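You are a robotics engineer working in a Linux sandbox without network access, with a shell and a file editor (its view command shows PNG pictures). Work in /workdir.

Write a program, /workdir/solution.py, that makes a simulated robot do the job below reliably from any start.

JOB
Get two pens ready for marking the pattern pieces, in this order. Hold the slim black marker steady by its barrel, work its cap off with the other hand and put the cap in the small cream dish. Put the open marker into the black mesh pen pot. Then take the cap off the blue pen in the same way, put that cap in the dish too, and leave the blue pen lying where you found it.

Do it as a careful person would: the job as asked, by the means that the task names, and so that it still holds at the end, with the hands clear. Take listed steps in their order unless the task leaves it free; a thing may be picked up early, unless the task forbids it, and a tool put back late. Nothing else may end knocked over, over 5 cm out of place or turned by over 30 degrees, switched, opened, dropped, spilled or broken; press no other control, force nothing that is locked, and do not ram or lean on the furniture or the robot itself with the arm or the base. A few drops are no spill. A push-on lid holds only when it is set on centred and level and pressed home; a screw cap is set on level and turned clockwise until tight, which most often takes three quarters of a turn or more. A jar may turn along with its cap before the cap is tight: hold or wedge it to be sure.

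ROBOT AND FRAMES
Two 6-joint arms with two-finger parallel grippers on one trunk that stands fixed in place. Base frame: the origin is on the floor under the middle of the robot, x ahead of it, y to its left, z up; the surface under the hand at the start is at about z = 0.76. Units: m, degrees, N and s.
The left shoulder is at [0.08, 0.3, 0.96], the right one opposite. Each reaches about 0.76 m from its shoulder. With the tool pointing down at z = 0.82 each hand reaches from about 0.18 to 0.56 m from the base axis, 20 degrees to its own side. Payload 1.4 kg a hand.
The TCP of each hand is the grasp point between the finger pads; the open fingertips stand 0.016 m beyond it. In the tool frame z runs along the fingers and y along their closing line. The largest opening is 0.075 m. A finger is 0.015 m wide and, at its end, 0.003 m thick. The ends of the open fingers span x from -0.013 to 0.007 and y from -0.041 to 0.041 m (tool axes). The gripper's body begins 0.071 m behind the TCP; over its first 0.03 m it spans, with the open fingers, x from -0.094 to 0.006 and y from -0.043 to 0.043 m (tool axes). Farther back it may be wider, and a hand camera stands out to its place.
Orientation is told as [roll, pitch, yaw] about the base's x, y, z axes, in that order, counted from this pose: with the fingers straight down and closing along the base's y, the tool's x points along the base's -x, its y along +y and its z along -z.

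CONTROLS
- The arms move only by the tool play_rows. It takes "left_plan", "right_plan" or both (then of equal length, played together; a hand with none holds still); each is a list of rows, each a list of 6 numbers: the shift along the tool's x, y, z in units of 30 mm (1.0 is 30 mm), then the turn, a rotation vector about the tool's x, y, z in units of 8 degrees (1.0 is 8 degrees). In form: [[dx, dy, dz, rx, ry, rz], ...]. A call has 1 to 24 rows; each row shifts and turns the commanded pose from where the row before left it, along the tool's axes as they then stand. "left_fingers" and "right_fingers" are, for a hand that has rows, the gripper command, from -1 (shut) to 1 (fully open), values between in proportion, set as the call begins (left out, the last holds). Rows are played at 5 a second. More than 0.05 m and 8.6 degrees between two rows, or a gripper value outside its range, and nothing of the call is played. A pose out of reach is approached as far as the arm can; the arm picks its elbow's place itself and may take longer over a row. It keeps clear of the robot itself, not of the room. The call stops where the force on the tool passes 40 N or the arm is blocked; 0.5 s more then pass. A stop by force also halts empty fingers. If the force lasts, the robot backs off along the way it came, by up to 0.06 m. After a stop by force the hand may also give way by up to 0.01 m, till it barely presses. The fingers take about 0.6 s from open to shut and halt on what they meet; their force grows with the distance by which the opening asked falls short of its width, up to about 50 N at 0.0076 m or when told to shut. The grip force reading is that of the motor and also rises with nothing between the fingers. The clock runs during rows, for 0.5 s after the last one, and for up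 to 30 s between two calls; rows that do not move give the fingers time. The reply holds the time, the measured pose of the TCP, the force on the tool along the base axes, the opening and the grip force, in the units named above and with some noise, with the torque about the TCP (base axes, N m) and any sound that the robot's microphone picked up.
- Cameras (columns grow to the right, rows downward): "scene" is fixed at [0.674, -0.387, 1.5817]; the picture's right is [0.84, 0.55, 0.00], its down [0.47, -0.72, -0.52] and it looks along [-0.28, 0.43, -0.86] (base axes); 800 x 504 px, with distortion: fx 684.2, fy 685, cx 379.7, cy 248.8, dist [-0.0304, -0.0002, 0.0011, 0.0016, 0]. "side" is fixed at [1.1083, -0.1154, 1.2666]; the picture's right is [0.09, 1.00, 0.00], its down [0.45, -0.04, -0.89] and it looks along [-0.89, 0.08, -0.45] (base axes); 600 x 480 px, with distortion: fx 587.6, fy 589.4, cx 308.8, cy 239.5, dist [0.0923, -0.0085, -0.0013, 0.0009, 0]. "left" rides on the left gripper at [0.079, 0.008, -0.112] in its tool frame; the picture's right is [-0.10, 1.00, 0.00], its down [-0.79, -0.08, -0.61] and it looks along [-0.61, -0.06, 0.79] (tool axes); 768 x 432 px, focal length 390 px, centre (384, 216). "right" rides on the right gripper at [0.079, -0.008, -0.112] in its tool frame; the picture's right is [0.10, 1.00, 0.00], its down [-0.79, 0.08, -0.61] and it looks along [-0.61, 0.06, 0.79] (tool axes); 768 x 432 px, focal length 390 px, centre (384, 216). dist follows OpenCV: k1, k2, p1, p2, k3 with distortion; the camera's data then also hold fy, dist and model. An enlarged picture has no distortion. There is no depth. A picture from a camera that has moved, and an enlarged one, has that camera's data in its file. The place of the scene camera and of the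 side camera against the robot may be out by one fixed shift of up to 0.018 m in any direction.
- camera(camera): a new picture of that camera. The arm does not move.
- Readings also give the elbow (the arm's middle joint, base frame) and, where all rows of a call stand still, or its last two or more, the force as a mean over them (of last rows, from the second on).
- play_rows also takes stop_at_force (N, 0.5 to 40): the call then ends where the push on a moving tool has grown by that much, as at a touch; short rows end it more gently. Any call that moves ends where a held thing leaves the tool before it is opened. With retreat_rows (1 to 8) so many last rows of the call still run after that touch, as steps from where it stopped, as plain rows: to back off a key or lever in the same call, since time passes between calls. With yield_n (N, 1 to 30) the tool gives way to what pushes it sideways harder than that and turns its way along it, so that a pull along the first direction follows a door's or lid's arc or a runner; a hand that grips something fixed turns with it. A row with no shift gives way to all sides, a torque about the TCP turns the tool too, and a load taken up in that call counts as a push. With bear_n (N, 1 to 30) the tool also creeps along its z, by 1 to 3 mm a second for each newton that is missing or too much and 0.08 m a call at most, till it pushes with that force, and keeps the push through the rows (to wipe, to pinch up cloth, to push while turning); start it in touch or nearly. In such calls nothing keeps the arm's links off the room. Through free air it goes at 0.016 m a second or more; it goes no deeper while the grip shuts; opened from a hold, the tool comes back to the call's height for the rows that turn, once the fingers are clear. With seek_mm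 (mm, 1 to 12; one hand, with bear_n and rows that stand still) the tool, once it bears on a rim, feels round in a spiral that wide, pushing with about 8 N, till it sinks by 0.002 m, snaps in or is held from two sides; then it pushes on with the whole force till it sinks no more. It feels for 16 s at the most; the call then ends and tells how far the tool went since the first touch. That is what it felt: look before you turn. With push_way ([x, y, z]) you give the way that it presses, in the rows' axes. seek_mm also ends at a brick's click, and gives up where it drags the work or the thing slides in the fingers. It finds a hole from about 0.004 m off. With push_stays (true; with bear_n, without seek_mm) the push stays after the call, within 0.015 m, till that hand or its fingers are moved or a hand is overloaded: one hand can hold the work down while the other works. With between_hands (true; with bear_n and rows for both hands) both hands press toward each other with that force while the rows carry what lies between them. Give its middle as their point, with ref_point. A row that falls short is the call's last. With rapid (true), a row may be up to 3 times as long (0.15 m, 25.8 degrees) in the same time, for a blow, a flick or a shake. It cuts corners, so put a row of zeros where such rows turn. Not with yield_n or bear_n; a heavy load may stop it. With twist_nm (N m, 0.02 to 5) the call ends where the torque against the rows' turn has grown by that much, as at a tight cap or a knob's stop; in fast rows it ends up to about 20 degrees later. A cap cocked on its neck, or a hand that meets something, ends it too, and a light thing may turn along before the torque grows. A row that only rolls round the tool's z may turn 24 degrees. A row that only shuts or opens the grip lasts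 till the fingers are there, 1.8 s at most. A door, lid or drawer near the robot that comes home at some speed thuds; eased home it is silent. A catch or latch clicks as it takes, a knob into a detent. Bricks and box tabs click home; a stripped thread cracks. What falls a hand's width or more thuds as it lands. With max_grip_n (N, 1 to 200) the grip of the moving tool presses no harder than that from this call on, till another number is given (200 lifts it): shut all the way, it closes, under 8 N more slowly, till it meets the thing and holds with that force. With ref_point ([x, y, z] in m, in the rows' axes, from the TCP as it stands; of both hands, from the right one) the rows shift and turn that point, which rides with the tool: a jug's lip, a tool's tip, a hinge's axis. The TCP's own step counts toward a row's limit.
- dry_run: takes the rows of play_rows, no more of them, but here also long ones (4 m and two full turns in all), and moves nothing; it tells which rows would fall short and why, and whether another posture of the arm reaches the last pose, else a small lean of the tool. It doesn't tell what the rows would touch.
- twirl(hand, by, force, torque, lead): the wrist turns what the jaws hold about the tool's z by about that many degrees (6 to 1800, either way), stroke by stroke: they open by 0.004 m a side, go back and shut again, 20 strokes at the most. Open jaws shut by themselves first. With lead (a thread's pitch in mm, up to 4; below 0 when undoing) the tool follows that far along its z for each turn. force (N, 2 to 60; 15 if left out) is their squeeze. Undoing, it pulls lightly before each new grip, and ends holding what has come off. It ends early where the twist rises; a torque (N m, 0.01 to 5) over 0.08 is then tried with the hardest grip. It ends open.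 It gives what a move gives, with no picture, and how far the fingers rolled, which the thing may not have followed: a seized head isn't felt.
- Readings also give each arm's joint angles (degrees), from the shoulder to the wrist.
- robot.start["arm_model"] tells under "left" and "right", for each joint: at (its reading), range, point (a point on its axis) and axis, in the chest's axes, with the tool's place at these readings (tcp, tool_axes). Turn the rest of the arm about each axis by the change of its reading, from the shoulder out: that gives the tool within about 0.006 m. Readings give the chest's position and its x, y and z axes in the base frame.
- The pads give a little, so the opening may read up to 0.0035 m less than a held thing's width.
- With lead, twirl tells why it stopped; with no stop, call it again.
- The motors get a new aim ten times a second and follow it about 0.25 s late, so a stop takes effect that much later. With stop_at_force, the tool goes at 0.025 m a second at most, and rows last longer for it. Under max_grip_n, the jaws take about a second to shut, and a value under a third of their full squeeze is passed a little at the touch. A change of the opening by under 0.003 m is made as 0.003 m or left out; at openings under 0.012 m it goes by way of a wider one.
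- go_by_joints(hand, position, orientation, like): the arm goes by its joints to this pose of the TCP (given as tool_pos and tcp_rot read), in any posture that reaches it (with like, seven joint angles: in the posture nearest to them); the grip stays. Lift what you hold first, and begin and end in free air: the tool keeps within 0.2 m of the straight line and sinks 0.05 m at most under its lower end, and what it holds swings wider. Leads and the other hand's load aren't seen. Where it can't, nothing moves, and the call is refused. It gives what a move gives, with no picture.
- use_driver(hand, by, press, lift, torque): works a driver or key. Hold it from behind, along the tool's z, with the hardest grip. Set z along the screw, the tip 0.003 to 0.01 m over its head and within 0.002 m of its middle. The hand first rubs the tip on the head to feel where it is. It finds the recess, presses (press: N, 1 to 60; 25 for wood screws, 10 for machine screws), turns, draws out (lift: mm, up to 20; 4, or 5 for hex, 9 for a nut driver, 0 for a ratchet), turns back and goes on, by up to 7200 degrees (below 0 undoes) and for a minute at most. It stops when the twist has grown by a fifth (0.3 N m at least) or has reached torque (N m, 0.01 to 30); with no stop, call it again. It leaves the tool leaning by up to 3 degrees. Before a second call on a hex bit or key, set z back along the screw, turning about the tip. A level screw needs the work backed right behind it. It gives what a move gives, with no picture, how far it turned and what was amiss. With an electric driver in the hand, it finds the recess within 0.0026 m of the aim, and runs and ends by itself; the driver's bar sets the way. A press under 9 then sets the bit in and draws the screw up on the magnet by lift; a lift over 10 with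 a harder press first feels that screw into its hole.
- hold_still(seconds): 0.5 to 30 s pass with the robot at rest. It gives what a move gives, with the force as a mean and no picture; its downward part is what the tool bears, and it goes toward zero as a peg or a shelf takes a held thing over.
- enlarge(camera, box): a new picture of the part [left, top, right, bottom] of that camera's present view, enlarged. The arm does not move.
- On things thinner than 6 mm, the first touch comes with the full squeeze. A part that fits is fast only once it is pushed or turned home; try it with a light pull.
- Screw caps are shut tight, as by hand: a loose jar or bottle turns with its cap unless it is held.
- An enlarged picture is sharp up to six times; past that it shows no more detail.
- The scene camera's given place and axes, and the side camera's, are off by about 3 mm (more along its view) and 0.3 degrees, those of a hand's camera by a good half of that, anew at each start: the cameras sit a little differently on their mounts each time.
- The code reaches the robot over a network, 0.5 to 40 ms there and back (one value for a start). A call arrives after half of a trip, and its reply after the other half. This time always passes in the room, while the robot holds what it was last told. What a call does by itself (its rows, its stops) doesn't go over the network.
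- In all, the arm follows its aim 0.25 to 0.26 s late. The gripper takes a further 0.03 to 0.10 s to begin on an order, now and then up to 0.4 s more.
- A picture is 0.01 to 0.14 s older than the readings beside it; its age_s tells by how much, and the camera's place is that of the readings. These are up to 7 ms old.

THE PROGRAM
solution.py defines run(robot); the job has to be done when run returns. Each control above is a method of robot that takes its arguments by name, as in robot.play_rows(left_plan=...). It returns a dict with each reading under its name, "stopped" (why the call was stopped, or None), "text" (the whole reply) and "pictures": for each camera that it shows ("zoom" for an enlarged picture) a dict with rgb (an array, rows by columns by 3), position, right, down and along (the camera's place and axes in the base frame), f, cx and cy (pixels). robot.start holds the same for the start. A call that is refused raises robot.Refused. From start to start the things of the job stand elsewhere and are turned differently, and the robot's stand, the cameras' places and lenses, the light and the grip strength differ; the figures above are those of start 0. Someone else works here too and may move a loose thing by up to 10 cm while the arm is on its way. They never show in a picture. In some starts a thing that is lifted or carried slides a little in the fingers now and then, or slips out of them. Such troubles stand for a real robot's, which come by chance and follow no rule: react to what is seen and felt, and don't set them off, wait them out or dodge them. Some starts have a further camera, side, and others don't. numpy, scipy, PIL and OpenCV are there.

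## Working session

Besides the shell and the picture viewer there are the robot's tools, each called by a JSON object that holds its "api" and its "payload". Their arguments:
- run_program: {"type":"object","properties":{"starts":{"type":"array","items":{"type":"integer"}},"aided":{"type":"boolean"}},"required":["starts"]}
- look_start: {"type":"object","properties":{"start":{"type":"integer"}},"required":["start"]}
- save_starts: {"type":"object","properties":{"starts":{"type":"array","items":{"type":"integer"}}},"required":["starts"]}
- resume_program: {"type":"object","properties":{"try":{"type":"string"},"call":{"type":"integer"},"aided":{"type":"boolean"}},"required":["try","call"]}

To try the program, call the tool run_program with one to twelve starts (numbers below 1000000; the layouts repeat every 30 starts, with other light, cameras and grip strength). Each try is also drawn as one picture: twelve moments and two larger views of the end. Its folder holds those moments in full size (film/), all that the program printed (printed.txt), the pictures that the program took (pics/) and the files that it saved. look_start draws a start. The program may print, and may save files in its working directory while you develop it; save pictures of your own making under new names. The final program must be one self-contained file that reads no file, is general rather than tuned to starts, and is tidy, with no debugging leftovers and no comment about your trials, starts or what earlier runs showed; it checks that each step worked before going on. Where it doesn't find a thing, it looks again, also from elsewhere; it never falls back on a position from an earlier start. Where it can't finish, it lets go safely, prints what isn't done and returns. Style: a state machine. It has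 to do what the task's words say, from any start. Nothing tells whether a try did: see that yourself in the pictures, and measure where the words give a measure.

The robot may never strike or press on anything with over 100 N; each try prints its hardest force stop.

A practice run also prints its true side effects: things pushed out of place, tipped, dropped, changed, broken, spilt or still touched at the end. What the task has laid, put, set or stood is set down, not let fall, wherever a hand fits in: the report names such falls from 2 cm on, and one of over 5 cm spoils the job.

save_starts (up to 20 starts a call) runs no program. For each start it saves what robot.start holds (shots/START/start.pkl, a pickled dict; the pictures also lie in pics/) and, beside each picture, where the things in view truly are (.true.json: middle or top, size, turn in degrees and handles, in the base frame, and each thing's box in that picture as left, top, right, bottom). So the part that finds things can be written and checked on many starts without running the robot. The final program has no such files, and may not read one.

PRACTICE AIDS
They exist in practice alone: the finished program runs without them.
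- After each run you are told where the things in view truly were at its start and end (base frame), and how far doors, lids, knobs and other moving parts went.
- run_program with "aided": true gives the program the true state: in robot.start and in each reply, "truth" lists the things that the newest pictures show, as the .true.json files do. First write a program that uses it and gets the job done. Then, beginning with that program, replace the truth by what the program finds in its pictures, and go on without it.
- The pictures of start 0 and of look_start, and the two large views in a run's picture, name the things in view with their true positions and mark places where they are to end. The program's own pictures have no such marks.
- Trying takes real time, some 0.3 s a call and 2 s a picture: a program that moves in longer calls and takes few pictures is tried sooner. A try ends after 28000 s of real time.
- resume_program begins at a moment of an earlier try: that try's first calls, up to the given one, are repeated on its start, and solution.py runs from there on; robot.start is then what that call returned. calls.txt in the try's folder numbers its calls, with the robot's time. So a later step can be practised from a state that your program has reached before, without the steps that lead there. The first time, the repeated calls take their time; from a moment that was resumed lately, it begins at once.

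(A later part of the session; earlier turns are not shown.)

View /workdir/runs/020_start66/film.png

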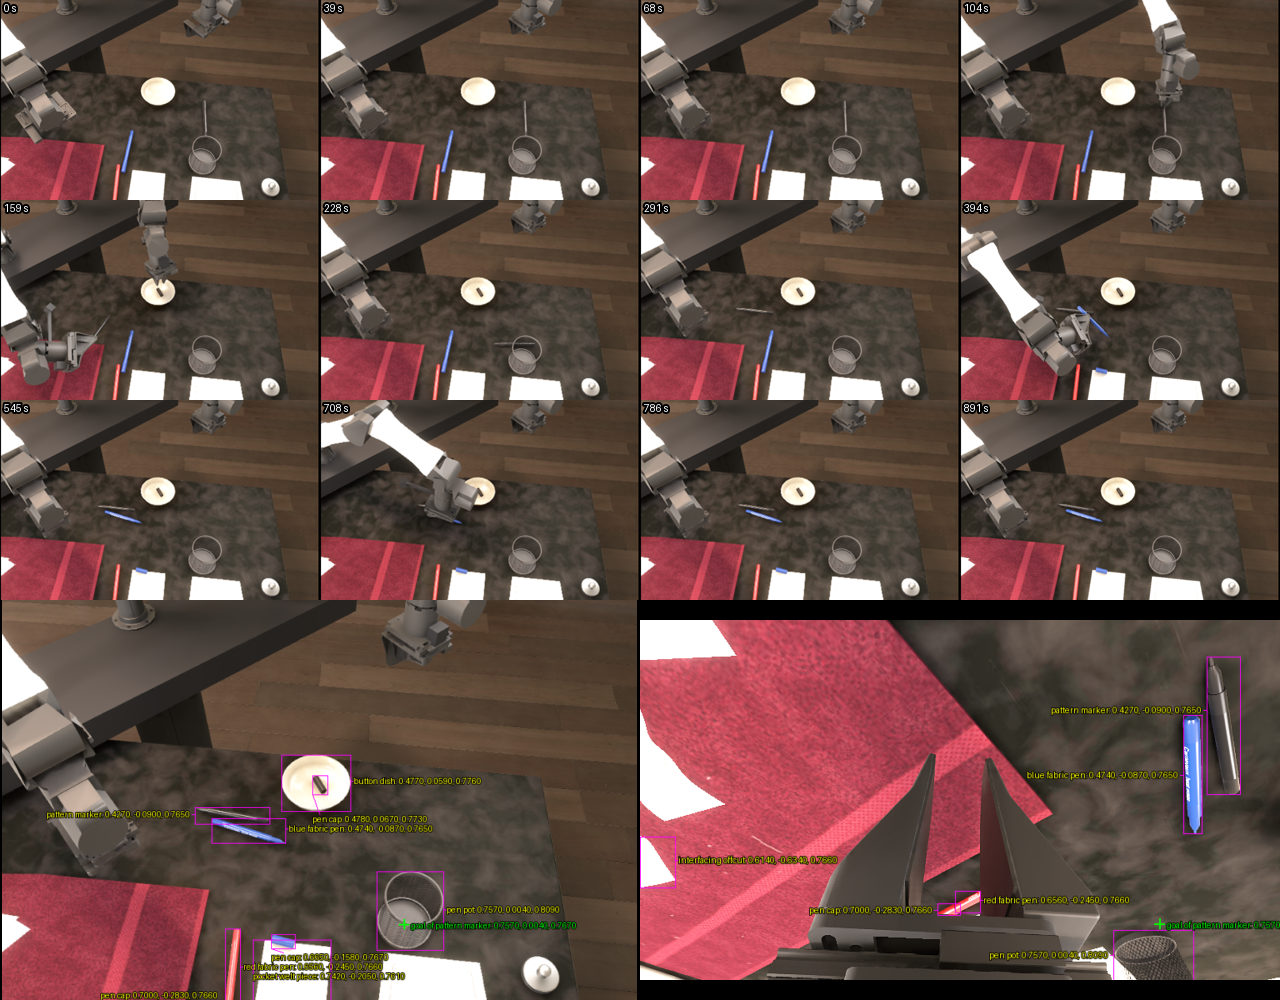

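```bash
cd /workdir; cat dev/src/e_find.py dev/src/h_look.py
```

```text
# ---------------------------------------------------------------------------- finding things

# The scores of a Strip from which on a part counts as seen.
LYING_SCORE = {"black": 0.7, "blue": 0.5, "red": 0.45}
HELD_SCORE = 0.5
# What the dish's rim and shadows take from the score of a pen that lies across it.
PROPPED_CREDIT = 0.14


@dataclass(frozen=True)
class Part:
    """A capped pen, a bare barrel or a cap, with its radius at places along it."""
    name: str
    colour: str
    places: tuple
    radii: tuple

    @property
    def span(self):
        return self.places[0], self.places[-1]

    @property
    def middle(self):
        return sum(self.span) / 2

    def radius(self, place):
        return np.interp(place, self.places, self.radii)


def capped(name, colour):
    return Part(name, colour, (REAR, REAR + 0.003, CAP_MOUTH - 1e-4, CAP_MOUTH, CAP_TOP),
                (0.003, BARREL_RADIUS, BARREL_RADIUS, CAP_RADIUS, CAP_RADIUS))


def bare(name, colour):
    return Part("open " + name, colour, (REAR, REAR + 0.003, CAP_MOUTH - 1e-4, CAP_MOUTH, 0.053, 0.063, NIB),
                (0.003, BARREL_RADIUS, BARREL_RADIUS, 0.0046, 0.0046, 0.0015, 0.001))


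def cap_of(name, colour):
    return Part(f"{name}'s cap", colour, (CAP_MOUTH, CAP_TOP), (CAP_RADIUS, CAP_RADIUS))


@dataclass
class Load:
    """What a hand holds: the part, its pose in the tool's frame, and the place that is pinched."""
    part: Part
    rod: Rod
    place: float

    @property
    def point(self):
        return self.rod.at(self.place)

    @property
    def by_cap(self):
        return self.place > CAP_MOUTH

    @property
    def free_end(self):
        return self.part.span[int(self.place < self.part.middle)]


def likeness(rgb, colour):
    """For each pixel, from 0 to 1, how well it fits a pen's colour."""
    red, green, blue = np.moveaxis(np.log(blur(rgb, 1) + 10), -1, 0)
    bluish = np.clip((blue - (red + green) / 2 - 0.2) / 0.2, 0, 1)
    reddish = np.clip((red - (blue + green) / 2 - 0.4) / 0.25, 0, 1)
    pale = np.clip((cv2.erode(green, np.ones((7, 7))) - np.log(150)) / 0.2, 0, 1)
    return {"blue": bluish, "red": reddish, "black": 1 - np.max([bluish, reddish, pale], 0)}[colour]


def slopes(rgb, down=0.8, across=0.8):
    """The slopes of the logarithm of a picture along its rows' and its columns' count."""
    smooth = cv2.GaussianBlur(np.log(rgb + 12), (0, 0), sigmaX=across, sigmaY=down)
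    return np.gradient(smooth, axis=(0, 1))


def edge_field(rgb, mask):
    """Edges as complex numbers: their strength from 0 to 1, and twice their normal's angle."""
    along_x, along_y = slopes(rgb)
    field = np.square(along_x + 1j * along_y).sum(-1)
    inner = cv2.erode(mask, np.ones((5, 5)))
    usual = np.median(np.abs(field)[inner > 0]) if inner.any() else 1
    return inner * field / (np.abs(field) + 8 * usual + 1e-5)


def correlate(image, kernel):
    return cv2.filter2D(np.ascontiguousarray(image, np.float32), -1, kernel.astype(np.float32),
                        borderType=cv2.BORDER_CONSTANT)


def kernel_points(half, cell):
    grid = plane_grid((0, 0), half, cell)
    return grid[..., 0] + 1j * grid[..., 1]


def ring_response(view, middle, half, height, radius, width):
    """For each centre on a 1 mm grid: how much of a level ring shows as edges, and how much
    brighter its inside is than its outside."""
    rim = round(1000 * radius) + 12
    rgb, mask = view.flat(plane_grid(middle, half + rim / 1000, 0.001, TABLE + height))
    field, points = edge_field(rgb, mask), kernel_points(rim / 1000, 0.001)
    ring = np.exp(-0.5 * np.square((np.abs(points) - radius) / width))
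    radial = ring * np.exp(2j * np.angle(points))
    seen = np.maximum(correlate(mask, ring), 0.6 * ring.sum())
    edges = (correlate(field.real, radial.real) + correlate(field.imag, radial.imag)) / seen
    inside, outside = (correlate(mask * np.log(rgb.mean(-1) + 12), band) / (correlate(mask, band) + 1)
                       for band in (np.abs(points) < radius, np.abs(np.abs(points) - radius - 0.008) < 0.004))
    return edges[rim:-rim, rim:-rim], (inside - outside)[rim:-rim, rim:-rim]


def best_centre(response, middle, half):
    index = np.unravel_index(response.argmax(), response.shape)
    return plane_grid(middle, half, 0.001)[index], float(response[index])


def find_dish(view, middle, half):
    """The dish's place on the table within a square, and a score that is above 1 if it is sure."""
    edges, contrast = ring_response(view, middle, half, DISH_HEIGHT - 0.001, DISH_RADIUS - 0.001, 0.0017)
    return best_centre(edges * np.clip(contrast / 0.6, 0, 1) / 0.4, middle, half)


def find_pot(view, middle, half):
    """The pot's place on the table within a square, and a score that is above 1 if it is sure."""
    rim = ring_response(view, middle, half, POT_HEIGHT - 0.002, POT_RADIUS - 0.002, 0.0017)[0]
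    foot = ring_response(view, middle, half, 0.006, POT_RADIUS - 0.002, 0.0017)[0]
    return best_centre((np.minimum(rim, 3 * foot + 0.15) + np.minimum(foot, rim)) / 0.65, middle, half)


class Strip:
    """A view's picture of the surroundings of a guessed pen, laid out along that pen."""

    CELL = 0.0003

    def __init__(self, view, part, guess, half_width=0.03):
        self.eye, self.part = view.position, part
        self.middle = guess.at(part.middle)
        across = unit(np.cross(self.middle - self.eye, guess.axis))
        self.axes = np.stack([guess.axis, across], -1)
        self.normal = np.cross(guess.axis, across)
        self.half = np.round(np.array([part.span[1] - part.middle + 0.05, half_width]) / self.CELL)
        cells = np.stack(np.meshgrid(*(np.arange(-n, n + 1) for n in self.half), indexing="ij"), -1)
        rgb, mask = view.flat(self.middle + self.CELL * cells @ self.axes.T)
        mask = cv2.erode(mask, np.ones((9, 5)))
        grain = blur(np.square(slopes(rgb)[0]).sum(-1), 2)
        layers = []
        for slope, window, rough in ((slopes(rgb, down=6)[1], (1, 11), grain),
                                     (slopes(rgb, down=1.2, across=3)[0], (13, 1), 0)):
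            size = cv2.morphologyEx(length(slope), cv2.MORPH_TOPHAT, np.ones(window))
            usual = np.median(size[mask > 0]) if mask.any() else 1
            crest = size / (cv2.dilate(size, np.ones(np.minimum(window, 5))) + 1e-9)
            layers.append(np.square(crest * size) / (size ** 2 + 20 * usual ** 2 + rough + 1e-4))
        self.layers = np.dstack(layers + [likeness(rgb, part.colour), mask]) * mask[..., None]

    def score(self, rod):
        """For each pose: how well the part's outline shows there, and the share that is in view."""
        part = self.part
        low, high = part.span
        rays = np.stack([rod.at(low), rod.at(high)], 1) - self.eye
        nearer = ((self.middle - self.eye) @ self.normal / (rays @ self.normal))[..., None]
        ends = (self.eye + nearer * rays - self.middle) @ self.axes
        across = unit(ends[:, 1:] - ends[:, :1]) @ [[0, 1], [-1, 0]]

        def probe(places, offsets):
            shares = np.broadcast_to((places - low) / (high - low), (len(ends), np.shape(offsets)[-1]))[..., None]
            scale = nearer[:, :1] + shares * (nearer[:, 1:] - nearer[:, :1])
            points = ends[:, :1] + shares * (ends[:, 1:] - ends[:, :1]) + scale * offsets[:, None] * across
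            cells = (points / self.CELL + self.half)[..., ::-1].astype(np.float32)
            return np.moveaxis(cv2.remap(self.layers, cells, None, cv2.INTER_LINEAR), -1, 0)

        places = np.repeat(np.linspace(low + 0.003, high - 0.003, 20), 2)
        sides = np.tile([-1, 1], 20)
        edge, _, _, seen = probe(places, sides * part.radius(places))
        clutter, _, spill, _ = probe(places[::3], sides[::3] * (part.radius(places[::3]) + 0.002))
        _, _, colour, colour_seen = probe(places[::3], sides[::3] * 0.6 * part.radius(places[::3]))
        beyond = np.repeat([low - 0.016, low - 0.008, high + 0.008, high + 0.016], 2)
        overrun = probe(beyond, sides[:8] * np.maximum(part.radius(beyond), BARREL_RADIUS))[0]
        slant = np.abs((unit(rays) * rod.axis[:, None]).sum(-1))
        bulge = part.radius([low, high]) * slant / np.sqrt(1.01 - slant ** 2)
        steps = [low, high] + [-1, 1] * bulge
        if low < CAP_MOUTH < CAP_TOP == high:
            away = np.sign((rays[:, 1] * rod.axis).sum(-1))
            steps = np.c_[steps, CAP_MOUTH + away * bulge[:, 1]]
        steps = steps[..., None] + [-0.0008, 0, 0.0008]
        closed = probe(steps.reshape(len(steps), -1), np.zeros(steps[0].size))[1]
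        share = seen.mean(1)
        total = edge.mean(1) / np.maximum(share, 0.5) + 0.3 * closed.reshape(steps.shape).max(2).mean(1)
        total -= 0.3 * clutter.mean(1) + 0.25 * overrun.mean(1)
        total -= 0.7 * (colour_seen - colour).mean(1) / np.maximum(share, 0.5)
        if part.colour != "black":
            total -= 0.5 * spill.mean(1)
        return total, share


def propped(middle, heading, dish):
    """The height of the middle, and the pitch, of a pen that has fallen onto the dish."""
    places = np.linspace(REAR, NIB, 40)
    points = middle[..., None, :] + places[:, None] * direction(heading)[..., None, :]
    ground = np.interp(length((points - dish)[..., :2]), [DISH_FOOT, DISH_RADIUS - 0.004, DISH_RADIUS],
                       [DISH_FLOOR, DISH_HEIGHT, DISH_HEIGHT], right=0)
    rear, front = (index.ravel() for index in np.mgrid[:20, 20:40])
    slope = (ground[..., front] - ground[..., rear]) / (places[front] - places[rear])
    height = ground[..., rear] - slope * places[rear]
    return height.max(-1), np.arctan(np.take_along_axis(slope, height.argmax(-1)[..., None], -1)[..., 0])


def lying_rod(part, middle, heading, dish=None):
    """The pose of a part that lies with its middle on a point or, above it, on the dish."""
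    thin, thick = part.radius(part.middle), max(part.radii)
    rise, pitch = (0, (thick - thin) / 0.105) if dish is None else propped(middle, heading, dish)
    axis = direction(heading, pitch)
    centre = middle + np.multiply.outer(rise + (thin + thick) / 2, UP)
    return Rod(centre - part.middle * axis, axis)


def is_propped(rod):
    return rod.origin[2] > TABLE + CLOTH_HEIGHT + 0.009


def pen_candidates(view, part, middle, half, count):
    """Rough middles and headings of what looks most like a lying part, within a square."""
    grid = plane_grid(middle, half + 0.08, 0.0008, TABLE + CAP_RADIUS)
    rgb, mask = view.flat(grid)
    field, colour = edge_field(rgb, mask), likeness(rgb, part.colour) * mask
    phase = field / (np.abs(field) + 1e-9)
    harmonics = [field * colour * phase ** n for n in range(3)]
    harmonics = [cv2.pyrDown(h.real) + 1j * cv2.pyrDown(h.imag) for h in harmonics]
    grid, colour = grid[::2, ::2], cv2.pyrDown(colour)
    reach = part.span[1] - part.middle
    points = kernel_points(reach + 0.035, 0.0016)
    best, headings = np.zeros((2,) + colour.shape)
    for heading in np.arange(0, np.pi, 4 * DEG):
        local = points * np.exp(-1j * heading)
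        along, across = np.abs(local.real), np.abs(local.imag)
        inside = (along < reach) & (across < 0.007)
        flanks = (along < reach) & (np.abs(across - 0.014) < 0.004)
        onward = (np.abs(along - reach - 0.02) < 0.015) & (across < 0.007)
        kernel = inside / inside.sum() - 0.7 * flanks / flanks.sum() - 0.7 * onward / onward.sum()
        evidence = colour
        if part.colour == "black":
            evidence = sum((h * np.exp(-1j * n * (2 * heading + np.pi))).real
                           for n, h in enumerate(harmonics, 1)).clip(0, 1.5)
        response = correlate(evidence, kernel)
        headings[response > best] = heading
        best = np.maximum(best, response)
    best[np.abs(grid[..., :2] - middle[:2]).max(-1) > half] = 0
    found = []
    while len(found) < count and best.max() > 0.08:
        index = np.unravel_index(best.argmax(), best.shape)
        found.append((grid[index], headings[index]))
        ends = [grid[index] + side * 0.4 * reach * direction(headings[index]) for side in (-1, 1)]
        best[segment_distance(grid, *ends) < 0.01] = 0
    return found


def fit_lying(view, part, middle, heading, dish=None, trust=0.0):
    """Fit a lying part near a guess, either way round: (score, pose). With trust in the guess,
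    a pose that differs from it needs a score that is better by so much."""
    strip = Strip(view, part, lying_rod(part, middle, heading, dish))
    along, across = direction(heading), direction(heading + np.pi / 2)
    widen = 1 if trust or dish is None else 2
    limit = np.array([0.018, 0.006 * widen, 0.005 * widen ** 1.5 / (part.span[1] - part.middle)])
    fits = []
    for flip in (0, np.pi):
        def rods(rows):
            centre = middle + rows[..., :1] * along + rows[..., 1:2] * across
            return lying_rod(part, centre, heading + flip + rows[..., 2], dish)

        def cost(rows):
            return trust * np.minimum(1, flip + np.square(rows[:, 0] / 0.008)) - strip.score(rods(rows))[0]

        best, least = search(cost, -limit, limit, 2000 * widen ** 2, seeds=np.zeros((1, 3)))
        if is_propped(rods(best)):
            hidden = 0 if trust else max(0, 0.8 - strip.score(rods(best[None]))[1][0])
            least -= PROPPED_CREDIT - 0.7 * hidden
        fits.append((-least, rods(best)))
    return max(fits, key=lambda fit: fit[0])


def find_in_dish(view, dish, cap):
    """The pose of a cap that shows against the inside of the dish, or None."""
    grid = plane_grid(dish, DISH_RADIUS + 0.02, 0.001, TABLE + DISH_FLOOR + CAP_RADIUS)
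    rgb, mask = view.flat(grid)
    through_rim = view.ground(view.project(grid), TABLE + DISH_HEIGHT)
    inside = (mask > 0) & (length(through_rim[..., :2] - dish[:2]) < DISH_RADIUS - 0.006)
    if not inside.any():
        return None
    white = np.percentile(rgb[inside], 60, axis=0)
    dark = rgb[..., 0] < 0.5 * white[0]
    spots = inside & dark & (likeness(rgb, cap.colour) > 0.5)
    spots = cv2.morphologyEx(spots.astype(np.uint8), cv2.MORPH_CLOSE, np.ones((4, 4)))
    labels = cv2.connectedComponents(cv2.morphologyEx(spots, cv2.MORPH_OPEN, np.ones((5, 5))))[1]
    areas = np.bincount(labels.ravel())
    points = grid[(labels > 0) & (areas[labels] > 60)]
    if len(points) < 130:
        return None
    middle = points.mean(0)
    axis = np.linalg.svd(points - middle, full_matrices=False)[2][0]
    return Rod(middle - cap.middle * axis, axis)


def stripe_gauge(view, pot):
    """A function that tells, for pens that stand in the pot, how great a length of each shows in
    a view: by its two edges, and as a smooth stripe across the mesh."""
    scale = view.focal / length(pot + POT_HEIGHT * UP - view.position)
    down, right = slopes(view.rgb, *[max(0.6, 0.0003 * scale)] * 2)
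    tensor = blur(np.stack([right * right, down * down, right * down], -1).sum(2), 0.001 * scale)
    quiet = np.median(tensor[..., :2]) + 1e-6
    rings = [view.project(ring_points(pot, POT_RADIUS - 0.002, height)) for height in (0.005, POT_HEIGHT - 0.002)]
    clear = cv2.polylines(view.clear.copy(), np.round(rings).astype(np.int32), True, 0, int(0.005 * scale) + 1)
    layers = np.dstack([tensor, clear])

    def gauge(foot, axis):
        points = foot + np.arange(0.03, NIB - REAR, 0.005)[:, None] * axis
        rays = unit(view.position - points)
        side = np.cross(rays, axis)
        depth = TABLE + POT_HEIGHT - points[..., 2]
        at_rim = points + rays * (depth / rays[..., 2])[..., None]
        in_sight = (depth < 0) | (length((at_rim - pot)[..., :2]) < POT_RADIUS - 0.004)
        x, y = np.moveaxis(unit(view.project(points + 0.001 * axis) - view.project(points)), -1, 0)
        xx, yy, xy, seen = np.moveaxis([[view.sample(layers, points + way * offset * unit(side)) for way in (-1, 1)]
                                        for offset in (0.0025, BARREL_RADIUS, 0.009)], -1, 0)
        inside, edge, flank = quiet + np.abs(xx * x * x + yy * y * y + 2 * xy * x * y)
        across = np.abs(xx[1] + yy[1] + quiet - edge)
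        outline = np.sqrt((across / (across + 10 * np.minimum(edge, inside.mean(0)))).prod(0))
        stripe = np.clip(np.log(flank.min(0) / inside.min(0)) / 4 - 0.08, 0, 0.5)
        return (0.005 * length(side) * in_sight * seen.min((0, 1)) * (outline + stripe - 0.2)).sum(-1)

    return gauge


def length_in_pot(views, pot):
    """How great a length shows, in all views together, of a pen that leans in the pot. One view
    counts for 0.01 at most, as it may be deceived by what lies behind the mesh."""
    gauges = [stripe_gauge(view, pot) for view in views]

    def cost(rows):
        heading, swing, out = rows.T[..., None]
        foot = pot + POT_FLOOR * UP - out[..., None] * direction(heading + swing)
        rest = pot + POT_HEIGHT * UP + (POT_RADIUS - 0.008) * direction(heading)
        return -sum(np.minimum(0.01, gauge(foot, unit(rest - foot))) for gauge in gauges)

    return -search(cost, [-np.pi, -0.7, -0.02], [np.pi, 0.7, 0.039], 6000)[1]


def fit_held(views, load, pose):
    """Measure how a part lies in the fingers. Gives the load as seen, or None."""
    part, closing = load.part, np.array([0.0, 1, 0])
    limit = np.array([0.025, 0.008, 35 * DEG, 0.004, 2 * DEG])

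    def rods(rows):
        slide, sink, pivot, aside, skew = np.moveaxis(rows[..., None], -2, 0)
        axis = unit(turn(1, pivot[..., 0]) @ (load.rod.axis * [1, 0, 1]) + skew * closing)
        point = load.point * [1, 0, 1] + sink * np.cross(load.rod.axis, closing) + aside * closing
        return Rod(point - (load.place + slide) * axis, axis)

    clues = []
    for view in views:
        strip = Strip(view, part, load.rod.out_of(*pose), 0.07)

        def cost(rows):
            return np.abs(rows / limit) @ [0.09, 0.04, 0.04, 0, 0] - strip.score(rods(rows).out_of(*pose))[0]

        boxes = [(limit * [-0.3, -0.5, -0.15, -1, -1], limit * [0.3, 0.5, 0.15, 1, 1]),
                 (-limit, limit * [1, 1, 0, 1, 1]), (-limit * [1, 1, 0, 1, 1], limit)]
        found = [search(cost, *box, 8000, 10) for box in boxes]
        best, least = min(found, key=lambda fit: fit[1])
        if -least < HELD_SCORE or strip.score(rods(best[None]).out_of(*pose))[1] < 0.35:
            continue
        seen = rods(best).out_of(*pose)
        for place in (load.place, load.free_end):
            ray = seen.at(place) - view.position
            across, noise = unit(np.cross(ray, seen.axis)), 0.0006 + 0.002 * length(ray)
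            clues.append((place, seen.at(place), across / noise))
            end_shows = place == load.free_end and view.share_seen(seen.at([place - 0.004, place + 0.004])) > 0.9
            if end_shows and abs(unit(ray) @ pose[1] @ closing) > 0.35:
                clues.append((place, seen.at(place), np.cross(unit(ray), across) / 0.003))
    if not clues:
        return None
    places, points, weights = map(np.array, zip(*clues))

    def misfit(x):
        return np.r_[((rods(x * limit).out_of(*pose).at(places) - points) * weights).sum(-1),
                     x * [5, 4, 8, 2, 2]]

    best = least_squares(misfit, np.zeros(5), loss="soft_l1").x * limit
    return Load(part, rods(best), load.place + best[0])


# ---------------------------------------------------------------------------- keeping track

WORK_AREA, WORK_HALF = np.array([0.53, 0.0, TABLE]), 0.36
NEARBY = 0.13
LIKELY = 0.9


class Lookout:
    """Finds the things and follows them when they move."""

    def __init__(self, rig):
        self.rig = rig

    def views_in_turn(self, guess):
        """Ever more laborious views, each with the middle and half width of a square to search."""
        rig = self.rig
        free = [arm for arm in rig.arms if arm.load is None]
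        middle, half = (WORK_AREA, 0.25) if guess is None else (guess, NEARBY)
        yield rig.scene_close_up(rig.on_surface(middle), half + 0.05), middle, half
        for arm in free:
            rig.park(arm)
        yield rig.overview(), WORK_AREA, WORK_HALF
        places = [WORK_AREA + [x, y, 0] for y in (0, -0.22, 0.22) for x in (-0.1, 0.12)]
        if guess is not None:
            places = [guess] + sorted(places, key=lambda place: length(place - guess))
        for place in places if free else []:
            arm = max(free, key=lambda hand: hand.side * place[1])
            if len(free) == 2:
                rig.park(rig.other(arm))
            rig.travel(arm, rig.viewpoint(arm, rig.on_surface(place), 0.3))
            yield rig.hand_view(arm), place, 0.18
            yield rig.scene_close_up(rig.on_surface(place), 0.22), place, 0.18

    def seek(self, name, find, guess):
        """Look until `find` is sure of a thing; after the last view, a likely find will do."""
        best, most = None, LIKELY
        for view, middle, half in self.views_in_turn(guess):
            found, sureness = find(view, middle, half)
            if sureness > most:
                best, most = found, sureness
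            if most > 1:
                break
        if best is None:
            raise Hindrance(f"the {name} is nowhere to be seen")
        return best

    def seek_vessels(self):
        self.rig.pot = self.seek("pot", find_pot, self.rig.pot)
        self.rig.dish = self.seek("dish", find_dish, self.rig.dish)

    def without_others(self, view, part):
        """A view in which the known things that could be taken for a part are hidden."""
        rig, view = self.rig, view.duplicate()
        rods = [(arm.load.part, arm.load.rod.out_of(*arm.pose)) for arm in rig.arms if arm.load]
        rods += [(other, rod) for other, rod in rig.lying.items()
                 if other != part and other.colour == part.colour]
        for other, rod in rods:
            view.hide_balls(rod.at(np.linspace(*other.span, 15)), [0.012] * 15)
        if part.colour == "black" and rig.pot is not None:
            top = (0.06, 0.125) if rig.pot_filled else (POT_RADIUS, POT_HEIGHT)
            view.hide_hull(np.vstack([ring_points(rig.pot, POT_RADIUS, 0), ring_points(rig.pot, *top)]))
        return view

    def find_lying(self, part, view, middle, half):
        """The pose of a lying part within a square, and a score that is above 1 if it is sure."""
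        rig, view, needed = self.rig, self.without_others(view, part), LYING_SCORE[part.colour]
        best, rod = 0, None
        for place, heading in pen_candidates(view, part, middle, half, 4):
            if rig.calibration is not None and rig.table_margin(place) < -0.01:
                continue
            fits = [fit_lying(view, part, rig.on_surface(place), heading)]
            higher = view.ground(view.project(place), TABLE + DISH_HEIGHT)
            if part in rig.fallen and part.span[0] == REAR and length(higher - rig.dish) < 0.12:
                fits.append(fit_lying(view, part, rig.on_surface(higher), heading, rig.dish))
            best, rod = max([(best, rod)] + fits, key=lambda fit: fit[0])
            if best > 1.25 * needed:
                break
        return rod, best / needed

    def find_again(self, part, rod, views):
        """A lying part's pose, at or near a former one, by the first view that shows it; or None."""
        middle = self.rig.on_surface(rod.at(part.middle))
        dish = self.rig.dish if is_propped(rod) else None
        for view in views:
            if view.share_seen(rod.at(np.linspace(*part.span, 20))) > 0.5:
                score, fitted = fit_lying(view, part, middle, rod.heading, dish, trust=0.1)
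                if score > 0.8 * LYING_SCORE[part.colour]:
                    return fitted
        for view in views:
            fitted, sureness = self.find_lying(part, view, middle, NEARBY)
            if sureness > 1:
                return fitted
        return None

    def cap_in_dish(self, cap, *views):
        """A cap's pose in the dish, by the first view that shows it there; or None."""
        found = (find_in_dish(self.without_others(view, cap), self.rig.dish, cap) for view in views)
        return next(filter(None, found), None)

    def follow_vessel(self, name, find, place, rim, views):
        found, sureness = max((find(view, place, NEARBY) for view in views), key=lambda pair: pair[1])
        if sureness > 1:
            return found
        if length(found - place) > 0.008 and max(view.share_seen(ring_points(place, *rim)) for view in views) > 0.9:
            raise Setback(f"the {name} is no longer where it was")
        return place

    def look(self, point, *hands):
        """Views of a point by some hands and the scene camera. Also brings the places of the
        dish and the pot up to date."""
        rig = self.rig
        views = [rig.hand_view(arm) for arm in hands] + [rig.scene_close_up(point, 0.17)]
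        wide = [rig.scene_close_up((rig.dish + rig.pot) / 2, length(rig.dish - rig.pot) / 2 + 0.16)]
        rig.check_loads()
        rig.dish = self.follow_vessel("dish", find_dish, rig.dish, (DISH_RADIUS, DISH_HEIGHT), views + wide)
        rig.pot = self.follow_vessel("pot", find_pot, rig.pot, (POT_RADIUS, POT_HEIGHT), views + wide)
        return views

    def follow_neighbours(self, point, views):
        for part, rod in self.rig.lying.items():
            if segment_distance(point, *rod.at(part.span)) < 0.2:
                self.rig.lying[part] = self.find_again(part, rod, views) or rod

    @staticmethod
    def measure_load(arm, views):
        """Bring a held part's pose in the fingers up to date. Tells whether it could be seen."""
        seen = fit_held(views, arm.load, arm.pose)
        arm.load = seen or arm.load
        return seen is not None

    def inspect_load(self, arm):
        """Let the free hand look at a held pen from the side."""
        rig, load, (position, rotation) = self.rig, arm.load, arm.pose
        point = position + rotation @ load.rod.at(0.3 * load.place + 0.7 * load.free_end)
        other = rig.other(arm)
        rig.travel(other, rig.viewpoint(other, point, 0.28, along=rotation[:, 1]))
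        views = self.look(point, other)
        self.measure_load(arm, views)
        return views
```

```bash
cd /workdir; sed -n 30,120p runs/020_start66/dbg.txt | cut -c1-170; ls runs/020_start66/v1[5-8]*; cat dev/sv.py; cd dev; python sv.py 3 0.6 020:66 120 125 131 168 174 180
```

```text
[103]   in dish black [ 0.7 11.7]
[104] == POT_BARREL 165s
[109]   held slide 0.1 pivot -0.3 err [-1.8 -0.4  0.7]
[111] PRINT inject ['POT_BARREL', 'open black marker', 0, 0.6, 'drop'] [0.6469, -0.0802, 0.9676]
[111] PRINT heard thud
[111] STOP stopped: the held thing left the tool  0.0214 0.0
[112] PRINT Setback in POT_BARREL: a move ended early: stopped: the held thing left the tool
[112] == RECOVER 189s
[118] == FETCH_BARREL 196s
[120]   in pot 3.3
[126]   in pot 10.0
[132]   in pot 10.0
[133]   find open black marker 1.09 [ 0.9 -1.  -0.6]
[133]   option right 0.034 [ 0.7  0.  -0.7] 630.0
[133]   grip right (0, 0.035) 0
[137]   learn right change [-1.  -0.3 -1.2] resid [-3.3 -3.3  2.6]
[139]   again open black marker [2.5 1.4]
[142]   learn right change [-0.4  0.1  0.3] resid [-2.1 -1.6  2.1]
[144]   again open black marker [-0.3 -0.5]
[149]   again open black marker [-2.1 -0.6]
[155]   shut right 0.009 tips 1.1 shift [ 1.6 -2.6 -0.9]
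[156] == POT_BARREL 255s
[161]   held slide -2.0 pivot 0.6 err [-0.3 -1.7  1.8]
[164]   let go open black marker ends z [8.6 7.5]
[167] == FETCH_BARREL 279s
[169]   in pot 0.7
[175]   in pot 10.6
[181]   in pot 16.8
[181] == FETCH_PEN 301s
[182]   find blue pen 2.19 [ 0.6 -0.8 -0.1]
[182]   option right -0.028 [-0.9 -0.   0.4] 6.7
[182]   option right -0.029 [0.9 0.  0.4] 6.7
[182]   option left -0.041 [-0.8 -0.   0.6] 10.6
[182]   grip right (-0.028, -0.048) 3
[188]   again blue pen [-0.2  0.4]
[193]   again blue pen [-3.8  2.7]
[193]   again red pen [ 0.5 -1.1]
[199]   again blue pen [ 1.6 -1.9]
[207]   shut right 0.0091 tips 1.3 shift [ 3.8 -8.6 -0.3]
[208] == JOIN_HANDS 337s
[210]   held slide 0.0 pivot 0.8 err [-3.   0.7  1.4]
[210]   meet 5.0 [10. 65. 58. 40. 56. 26.] [532. -50. 842.] [-1.   0.   0.2]
[217]   held slide -4.4 pivot -0.1 err [-1.5 -0.5  0.1]
[222]   held slide -0.6 pivot -0.6 err [-1.  -0.  -0.4]
[225]   shut left 0.012 tips 32.3 shift [ 0.6 -1.7  0.4]
[225] == PULL_CAP 362s
[230] HEARD  pop 0.012 0.009
[230] == DISH_CAP 366s
[232]   dish_plan 0.9 [-30.  54.  73.  40.  -1.  -5.]
[234] PRINT inject ['DISH_CAP', "blue pen's cap", 0, 0.1, 'drop'] [0.6121, -0.0097, 0.8069]
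[234] PRINT heard None
[234] STOP stopped: the held thing left the tool  0.0 0.009
[235] PRINT Setback in DISH_CAP: a move ended early: stopped: the held thing left the tool
[235] == RECOVER 374s
[240] == FETCH_CAP 382s
[242]   in dish blue None
[248]   in dish blue None
[248]   in dish blue None
[249]   find blue pen's cap 0.21 [-4.9 -6.4  0.4]
[254]   find blue pen's cap 2.02 [ 1.5 -0.2  0.4]
[254] PRINT Setback in FETCH_CAP: no free hand can get at the blue pen's cap
[254] == FREE_HANDS 394s
[260]   unsettled right [-3.8  0.1 -5.7] tol 3.0
[260]   let go open blue pen ends z [10.7 12.9]
[263] == RECOVER 411s
[267] MOVED pattern marker [-5. 10.  0.] 1.0
[268] == FETCH_CAP 414s
[270]   in dish blue None
[276]   in dish blue None
[276]   in dish blue None
[282]   in dish blue None
[282]   in dish blue None
[282]   in dish blue None
[283]   find blue pen's cap 1.02 [-34.5 139.6   6.4]
[283]   option right 0.058 [-1.   0.   0.2] 1.8
[283]   grip right (0.057999999999999996, 0.06) 3
[289]   again blue pen's cap [-0.2 -0.3]
[297]   again blue pen's cap [-4.2  1. ]
[297]   find red pen 0.94 [ 2.6 -3.8 -0.1]
[297]   find red pen 1.01 [78.8 12.4 -5.1]
[297]   again red pen [-84.9  -7.2]
[303]   find blue pen's cap 0.79 [-24.6 143.    6.4]
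[303]   find blue pen's cap 0.95 [ 46.2 183.4   6.4]
[303]   again blue pen's cap None
[310]   shut right 0.0091 tips 1.0 shift [ 2.  -1.4  0.1]
[311] PRINT Setback in FETCH_CAP: the fingers missed the blue pen's cap
[311] == RECOVER 467s
[318] == FETCH_CAP 475s
[320]   in dish blue None
[326]   in dish blue None
[326]   in dish blue None
runs/020_start66/v159_left.pkl
runs/020_start66/v160_zoom.pkl
runs/020_start66/v161_zoom.pkl
runs/020_start66/v168_zoom.pkl
runs/020_start66/v169_zoom.pkl
runs/020_start66/v172_left.pkl
runs/020_start66/v173_zoom.pkl
runs/020_start66/v174_zoom.pkl
runs/020_start66/v178_right.pkl
runs/020_start66/v179_zoom.pkl
runs/020_start66/v180_zoom.pkl
runs/020_start66/v182_zoom.pkl
runs/020_start66/v186_right.pkl
runs/020_start66/v187_zoom.pkl
runs/020_start66/v188_zoom.pkl
from tl import *
import sys
ims=[]
for a in sys.argv[3:]:
    if ':' in a: run='/workdir/runs/%03d_start%d'%tuple(map(int,a.split(':'))); continue
    f=min(glob.glob(run+'/v*.pkl'),key=lambda f:abs(int(f.split('/')[-1][1:4])-int(a))); d=load(f); im=show(d['v'])
    for A in d['arms'].values():
        if A['load']:
            for u in d['v'].project(Rod(*A['load'][2:4]).out_of(*A['pose']).at(A['load'][1])): cv2.circle(im,(int(u[0]),int(u[1])),2,(0,255,0),-1)
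    im=im if im.shape[1]==768 else cv2.resize(im,(686,432))
    im=np.pad(im[:432],((0,0),(0,768-im.shape[1]),(0,0))); cv2.putText(im,f[14:-4],(5,25),0,.7,(0,255,255),2); ims.append(im)
cv2.imwrite('/workdir/dev/v.png',mont(ims,int(sys.argv[1]),float(sys.argv[2])))
```

```bash
cd /workdir/dev; python sv.py 3 0.7 020:66 168 172 178 133 144 159; cat src/g_plan.py
```

```text
# ---------------------------------------------------------------------------- planning

APPROACH_OPENING, RELEASE_OPENING, HOLD_OPENING = 0.034, 0.022, 0.012
STANDOFF, HOVER = 0.05, 0.001
CAP_GRIP, REAR_GRIP, MIDDLE_GRIP = 0.060, -0.048, -0.028
USUAL_PULL, HARDEST_PULL = 12, 24
FEASIBLE = 25


def pinch(place, slant, depth):
    """A rod in the tool's frame that is pinched at a place, so deep behind the fingertips, with
    its axis turned by `slant` from the tool's x toward its z."""
    axis = turn(1, -np.asarray(slant))[..., 0]
    point = np.array([0.002 - 0.4 * depth, 0, FINGERTIP - depth])
    return Rod(point - np.asarray(place)[..., None] * axis, axis)


def tool_pose(rod, held, roll):
    """The tool pose that puts a held rod at a pose. At roll 0 the fingers come from above."""
    def frame(axis, side):
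        side = unit(side - (side * axis).sum(-1, keepdims=True) * axis)
        return np.stack([axis, side, np.cross(axis, side)], -1)

    in_tool = frame(held.axis, np.where(held.axis[..., :1] < 0, -1, 1) * np.array([0.0, 1, 0]))
    rotation = frame(rod.axis, np.cross(rod.axis, UP)) @ turn(0, roll) @ transposed(in_tool)
    return rod.origin - apply(rotation, held.origin), rotation


def gripped(part, rod, pose):
    """The load of a hand at a pose that has shut on a part."""
    held = rod.into(*pose)
    held = Rod(held.origin * [1, 0, 1], unit(held.axis * [1, 0, 1]))
    return Load(part, held, float((pinch(0, 0, 0.006).origin - held.origin) @ held.axis))


def backed_off(pose, distance):
    return pose[0] - distance * pose[1][..., 2], pose[1]


def raised(pose, height):
    return pose[0] + np.asarray(height)[..., None] * UP, pose[1]


def fingertip_height(pose, opening):
    corners = np.array([[x, side * (opening / 2 + 0.002), FINGERTIP]
                        for x in (-0.005, 0.005) for side in (-1, 1)])
    return pose[0][..., 2] + (pose[1][..., 2, :] @ corners.T).min(-1)


def lowered_onto(pose, load, level):
    """A pose shifted down until the load or a fingertip is at a level."""
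    rod = load.rod.out_of(*pose)
    ends = np.minimum(*(rod.at(place)[..., 2] for place in load.part.span)) - load.part.radii[1]
    return raised(pose, level - np.minimum(ends, fingertip_height(pose, HOLD_OPENING)))


def cheapest(plans):
    return min(plans, key=lambda plan: plan[0])


class Planner:
    """Chooses poses that are well within reach and clear of everything. Each plan comes with
    its cost first; one that costs more than FEASIBLE must not be carried out."""

    def __init__(self, rig):
        self.rig = rig
        self.pull = USUAL_PULL

    def strain(self, arm, pose, opening, load=None, low=False):
        """The cost of a pose, its joint angles and its balls. A low hand may touch down."""
        q, margin = arm.solve(*pose)
        centres, radii = self.rig.body(arm, q, opening, load)
        room, height = self.rig.room_gaps(centres, radii), centres[..., 2] - radii - TABLE
        if low:
            room[..., :8] += 0.008
            height[..., :4] += 0.03
            height[..., 4:8] += 0.01
        gap = np.minimum(room, height).min(-1)
        cost = 30 * shortfall(margin, 4 * DEG) + 3 * shortfall(margin, 16 * DEG)
        cost += 80 * shortfall(gap, 0.012) + 3 * shortfall(gap, 0.02 if low else 0.035)
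        return cost, q, (centres, radii)

    def pick(self, arm, rod, places, flip):
        """How to pinch a lying part between two places, the first of which is the better, with
        the hand one way round (flip 0) or the other (flip pi): (cost, tool pose)."""
        level = self.rig.on_surface(rod.at(places[0]))[2] + HOVER
        liked = 20 * DEG * (-1 if places[0] > 0 else 1) * np.cos(flip)

        def poses(rows):
            place, tilt, roll = rows.T
            pose = tool_pose(rod, pinch(place, flip + tilt, 0.006), roll)
            tips = np.maximum(level, rod.at(place)[..., 2] - 0.009)
            return raised(pose, tips - fingertip_height(pose, RELEASE_OPENING))

        def cost(rows):
            place, tilt, roll = rows.T
            pose = poses(rows)
            down, q, _ = self.strain(arm, pose, RELEASE_OPENING, low=True)
            above = self.strain(arm, raised(pose, STANDOFF), APPROACH_OPENING)[0]
            return (down + 0.5 * above + np.square((tilt - liked) / (25 * DEG))
                    + np.square(roll / (8 * DEG)) + np.square((place - places[0]) / 0.02)
                    + 0.3 * q[..., 5] ** 2)

        best, least = search(cost, [min(places), -50 * DEG, -22 * DEG],
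                             [max(places), 50 * DEG, 22 * DEG], 500, 6)
        return least, poses(best)

    def meeting(self, holder, load, start, place, slants):
        """Where a held pen meets the other hand, which is to pinch it at a place with a slant from
        one of the given ranges: (cost, the holder's joints, the other hand's load, its roll)."""
        rig, taker = self.rig, self.rig.other(holder)
        pull = self.pull * np.sign(place - load.place)

        def layout(rows):
            x, y, z, heading, pitch, roll, taker_roll, slant = rows.T
            rod = Rod(np.stack([x, y, TABLE + z], -1), direction(heading, pitch))
            grip = Load(load.part, pinch(place, slant, 0.011), place)
            return rod, tool_pose(rod, load.rod, roll), tool_pose(rod, grip.rod, taker_roll), grip

        def full_cost(rows):
            rod, held, taken, grip = layout(rows)
            total, q, holder_balls = self.strain(holder, held, HOLD_OPENING, load)
            total += 0.3 * np.square(q - start).sum(-1) + 4 * length(held[0] - holder.pose_at(start)[0])
            waiting = backed_off(taken, STANDOFF)
            for pose in (waiting, taken):
                strain, taker_q, balls = self.strain(taker, pose, APPROACH_OPENING)
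                gaps = ball_gaps(*balls, *holder_balls)
                gaps[:, :12, -LOAD_BALLS:] = 1
                gap = gaps.min((1, 2))
                total += 0.6 * strain + 80 * shortfall(gap, 0.018) + 3 * shortfall(gap, 0.04)
            # When the cap lets go, both arms spring to where they are commanded.
            sprung = []
            for arm, joints, hold, force in ((holder, q, load, -pull), (taker, taker_q, grip, pull)):
                pose = arm.pose_at(pushing(joints, hold.point, force * hold.rod.axis))
                part = (cap_of if hold.by_cap else bare)(load.part.name, load.part.colour)
                strain, _, balls = self.strain(arm, pose, HOLD_OPENING, Load(part, hold.rod, hold.place))
                total += 0.5 * strain + 0.5 * rig.hazard(pose[0])
                total += np.square(length(pose[0] - arm.pose_at(joints)[0]) / (0.005 * self.pull))
                sprung += balls
            total += 40 * shortfall(ball_gaps(*sprung).min((1, 2)), 0.015)
            sight = unit(rod.at(place) - waiting[0] - waiting[1] @ CAMERA_IN_TOOL)
            total += 3 * shortfall(np.abs((sight * held[1][..., 1]).sum(-1)), 0.65)
            total += 3 * shortfall(-sight[:, 2], 0.6)
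            total += np.max([rig.hazard(rod.at(end)) for end in (REAR, 0, CAP_TOP)], axis=0)
            return total + 25 * rows[:, 2]

        def cost(rows):
            _, held, taken, _ = layout(rows)
            margin = np.minimum(holder.solve(*held)[1], taker.solve(*taken)[1])
            total = 1e4 - margin
            within = np.flatnonzero(margin > 0)[:1500]
            if len(within):
                total[within] = full_cost(rows[within])
            return total

        heading = load.rod.out_of(*holder.pose_at(start)).heading
        least, best = cheapest(search(cost, [0.25, -0.22, 0.035, heading - np.pi, -0.7, -1.4, -1.5, low],
                                      [0.62, 0.22, 0.19, heading + np.pi, 0.7, 1.4, 1.5, high], 2400, 12)[::-1]
                               for low, high in slants)
        _, held, _, grip = layout(best)
        return least, holder.solve(*held)[0], grip, best[6]

    def lay(self, arm, load, point, spread, heading=None):
        """How to lay a load down with its middle on a point, or within `spread` of it, and if
        possible with a heading: (cost, tool pose)."""
        def poses(rows):
            swing, pitch, roll, x, y = rows.T
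            axis = direction((heading or 0) + swing, pitch)
            rod = Rod(point + np.stack([x, y, 0 * x], -1) - load.part.middle * axis, axis)
            return lowered_onto(tool_pose(rod, load.rod, roll), load, point[2])

        def cost(rows):
            swing, pitch, roll, x, y = rows.T
            pose = poses(rows)
            total, q, _ = self.strain(arm, pose, RELEASE_OPENING, low=True)
            total += 0.5 * self.strain(arm, raised(pose, STANDOFF), RELEASE_OPENING, low=True)[0]
            along = self.rig.body(arm, q, load=load)[0][:, -LOAD_BALLS:]
            room = self.rig.room_gaps(along, load.part.radii[1]).min(-1)
            total += 4 * shortfall(room, min(0.8 * spread, 0.06)) + (x ** 2 + y ** 2) / spread ** 2
            total += np.square(pitch * np.ptp(load.part.span) / 0.008) + np.square(roll / (18 * DEG))
            if spread > DISH_RADIUS:
                total += self.rig.hazard(along).max(-1)
            if heading is None:
                return total + 0.2 * np.square(q[:, 4:]).sum(-1)
            return total + 8 * np.abs(np.sin(swing)) + 5 * np.abs(swing)

        limit = np.array([np.pi, 40 * DEG, 40 * DEG, spread, spread])
        level_seeds = np.linspace(-np.pi, np.pi, 37)[:, None] * np.eye(5)[0]
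        best, least = search(cost, -limit, limit, 1200, 10, level_seeds)
        return least, poses(best)

    def stand_in_pot(self, arm, load, steady=False):
        """How to stand a held pen in the pot, free end down: (cost, pose inside, pose above).
        It had better not lean toward the scene camera, which would then hardly see it.
        A steady plan keeps close to the arm's present posture."""
        toward_camera = unit((self.rig.calibration.scene.position - self.rig.pot) * [1, 1, 0])

        def poses(rows):
            heading, lean, roll = rows.T
            axis = np.sign(load.place - load.free_end) * direction(heading, np.pi / 2 - lean)
            above = self.rig.pot + (POT_HEIGHT + 0.03) * UP
            inside = self.rig.pot + POT_FLOOR * UP - 0.05 * np.tan(lean)[..., None] * direction(heading)
            return [tool_pose(Rod(point - load.free_end * axis, axis), load.rod, roll)
                    for point in (inside + max(0, 0.112 - abs(load.place - load.free_end)) * UP, above)]

        def cost(rows):
            inside, above = poses(rows)
            total, q, _ = self.strain(arm, inside, RELEASE_OPENING, low=True)
            total += self.strain(arm, above, RELEASE_OPENING)[0]
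            total += 1000 * shortfall(abs(load.place - load.free_end), 0.11)
            total += np.maximum(0, direction(rows[:, 0]) @ toward_camera)
            total += 2 * steady * length(q - arm.q)
            return total + np.square((rows[:, 1] - 12 * DEG) / (12 * DEG)) + 0.2 * np.square(q[:, 4:]).sum(-1)

        best, least = search(cost, [-np.pi, 2 * DEG, -np.pi], [np.pi, 26 * DEG, np.pi])
        return (least, *poses(best))

    def make_way(self, arm, poses):
        """Joint angles at which an arm with a load is clear of poses of the other arm."""
        other = self.rig.other(arm)
        taken = [self.strain(other, pose, APPROACH_OPENING)[2] for pose in (other.pose, *poses)]

        def cost(rows):
            pose = arm.pose_at(arm.q + rows)
            total, _, balls = self.strain(arm, pose, HOLD_OPENING, arm.load)
            gap = np.min([ball_gaps(*balls, *others).min((1, 2)) for others in taken], axis=0)
            total += 30 * shortfall(gap, 0.08) + self.rig.hazard(balls[0][:, -LOAD_BALLS:]).max(-1)
            return total + 5 * (pose[0][:, 2] - TABLE) + 2 * length(rows)

        return arm.q + search(cost, [-0.7] * 6, [0.7] * 6, 900, 10, np.zeros((1, 6)))[0]
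```

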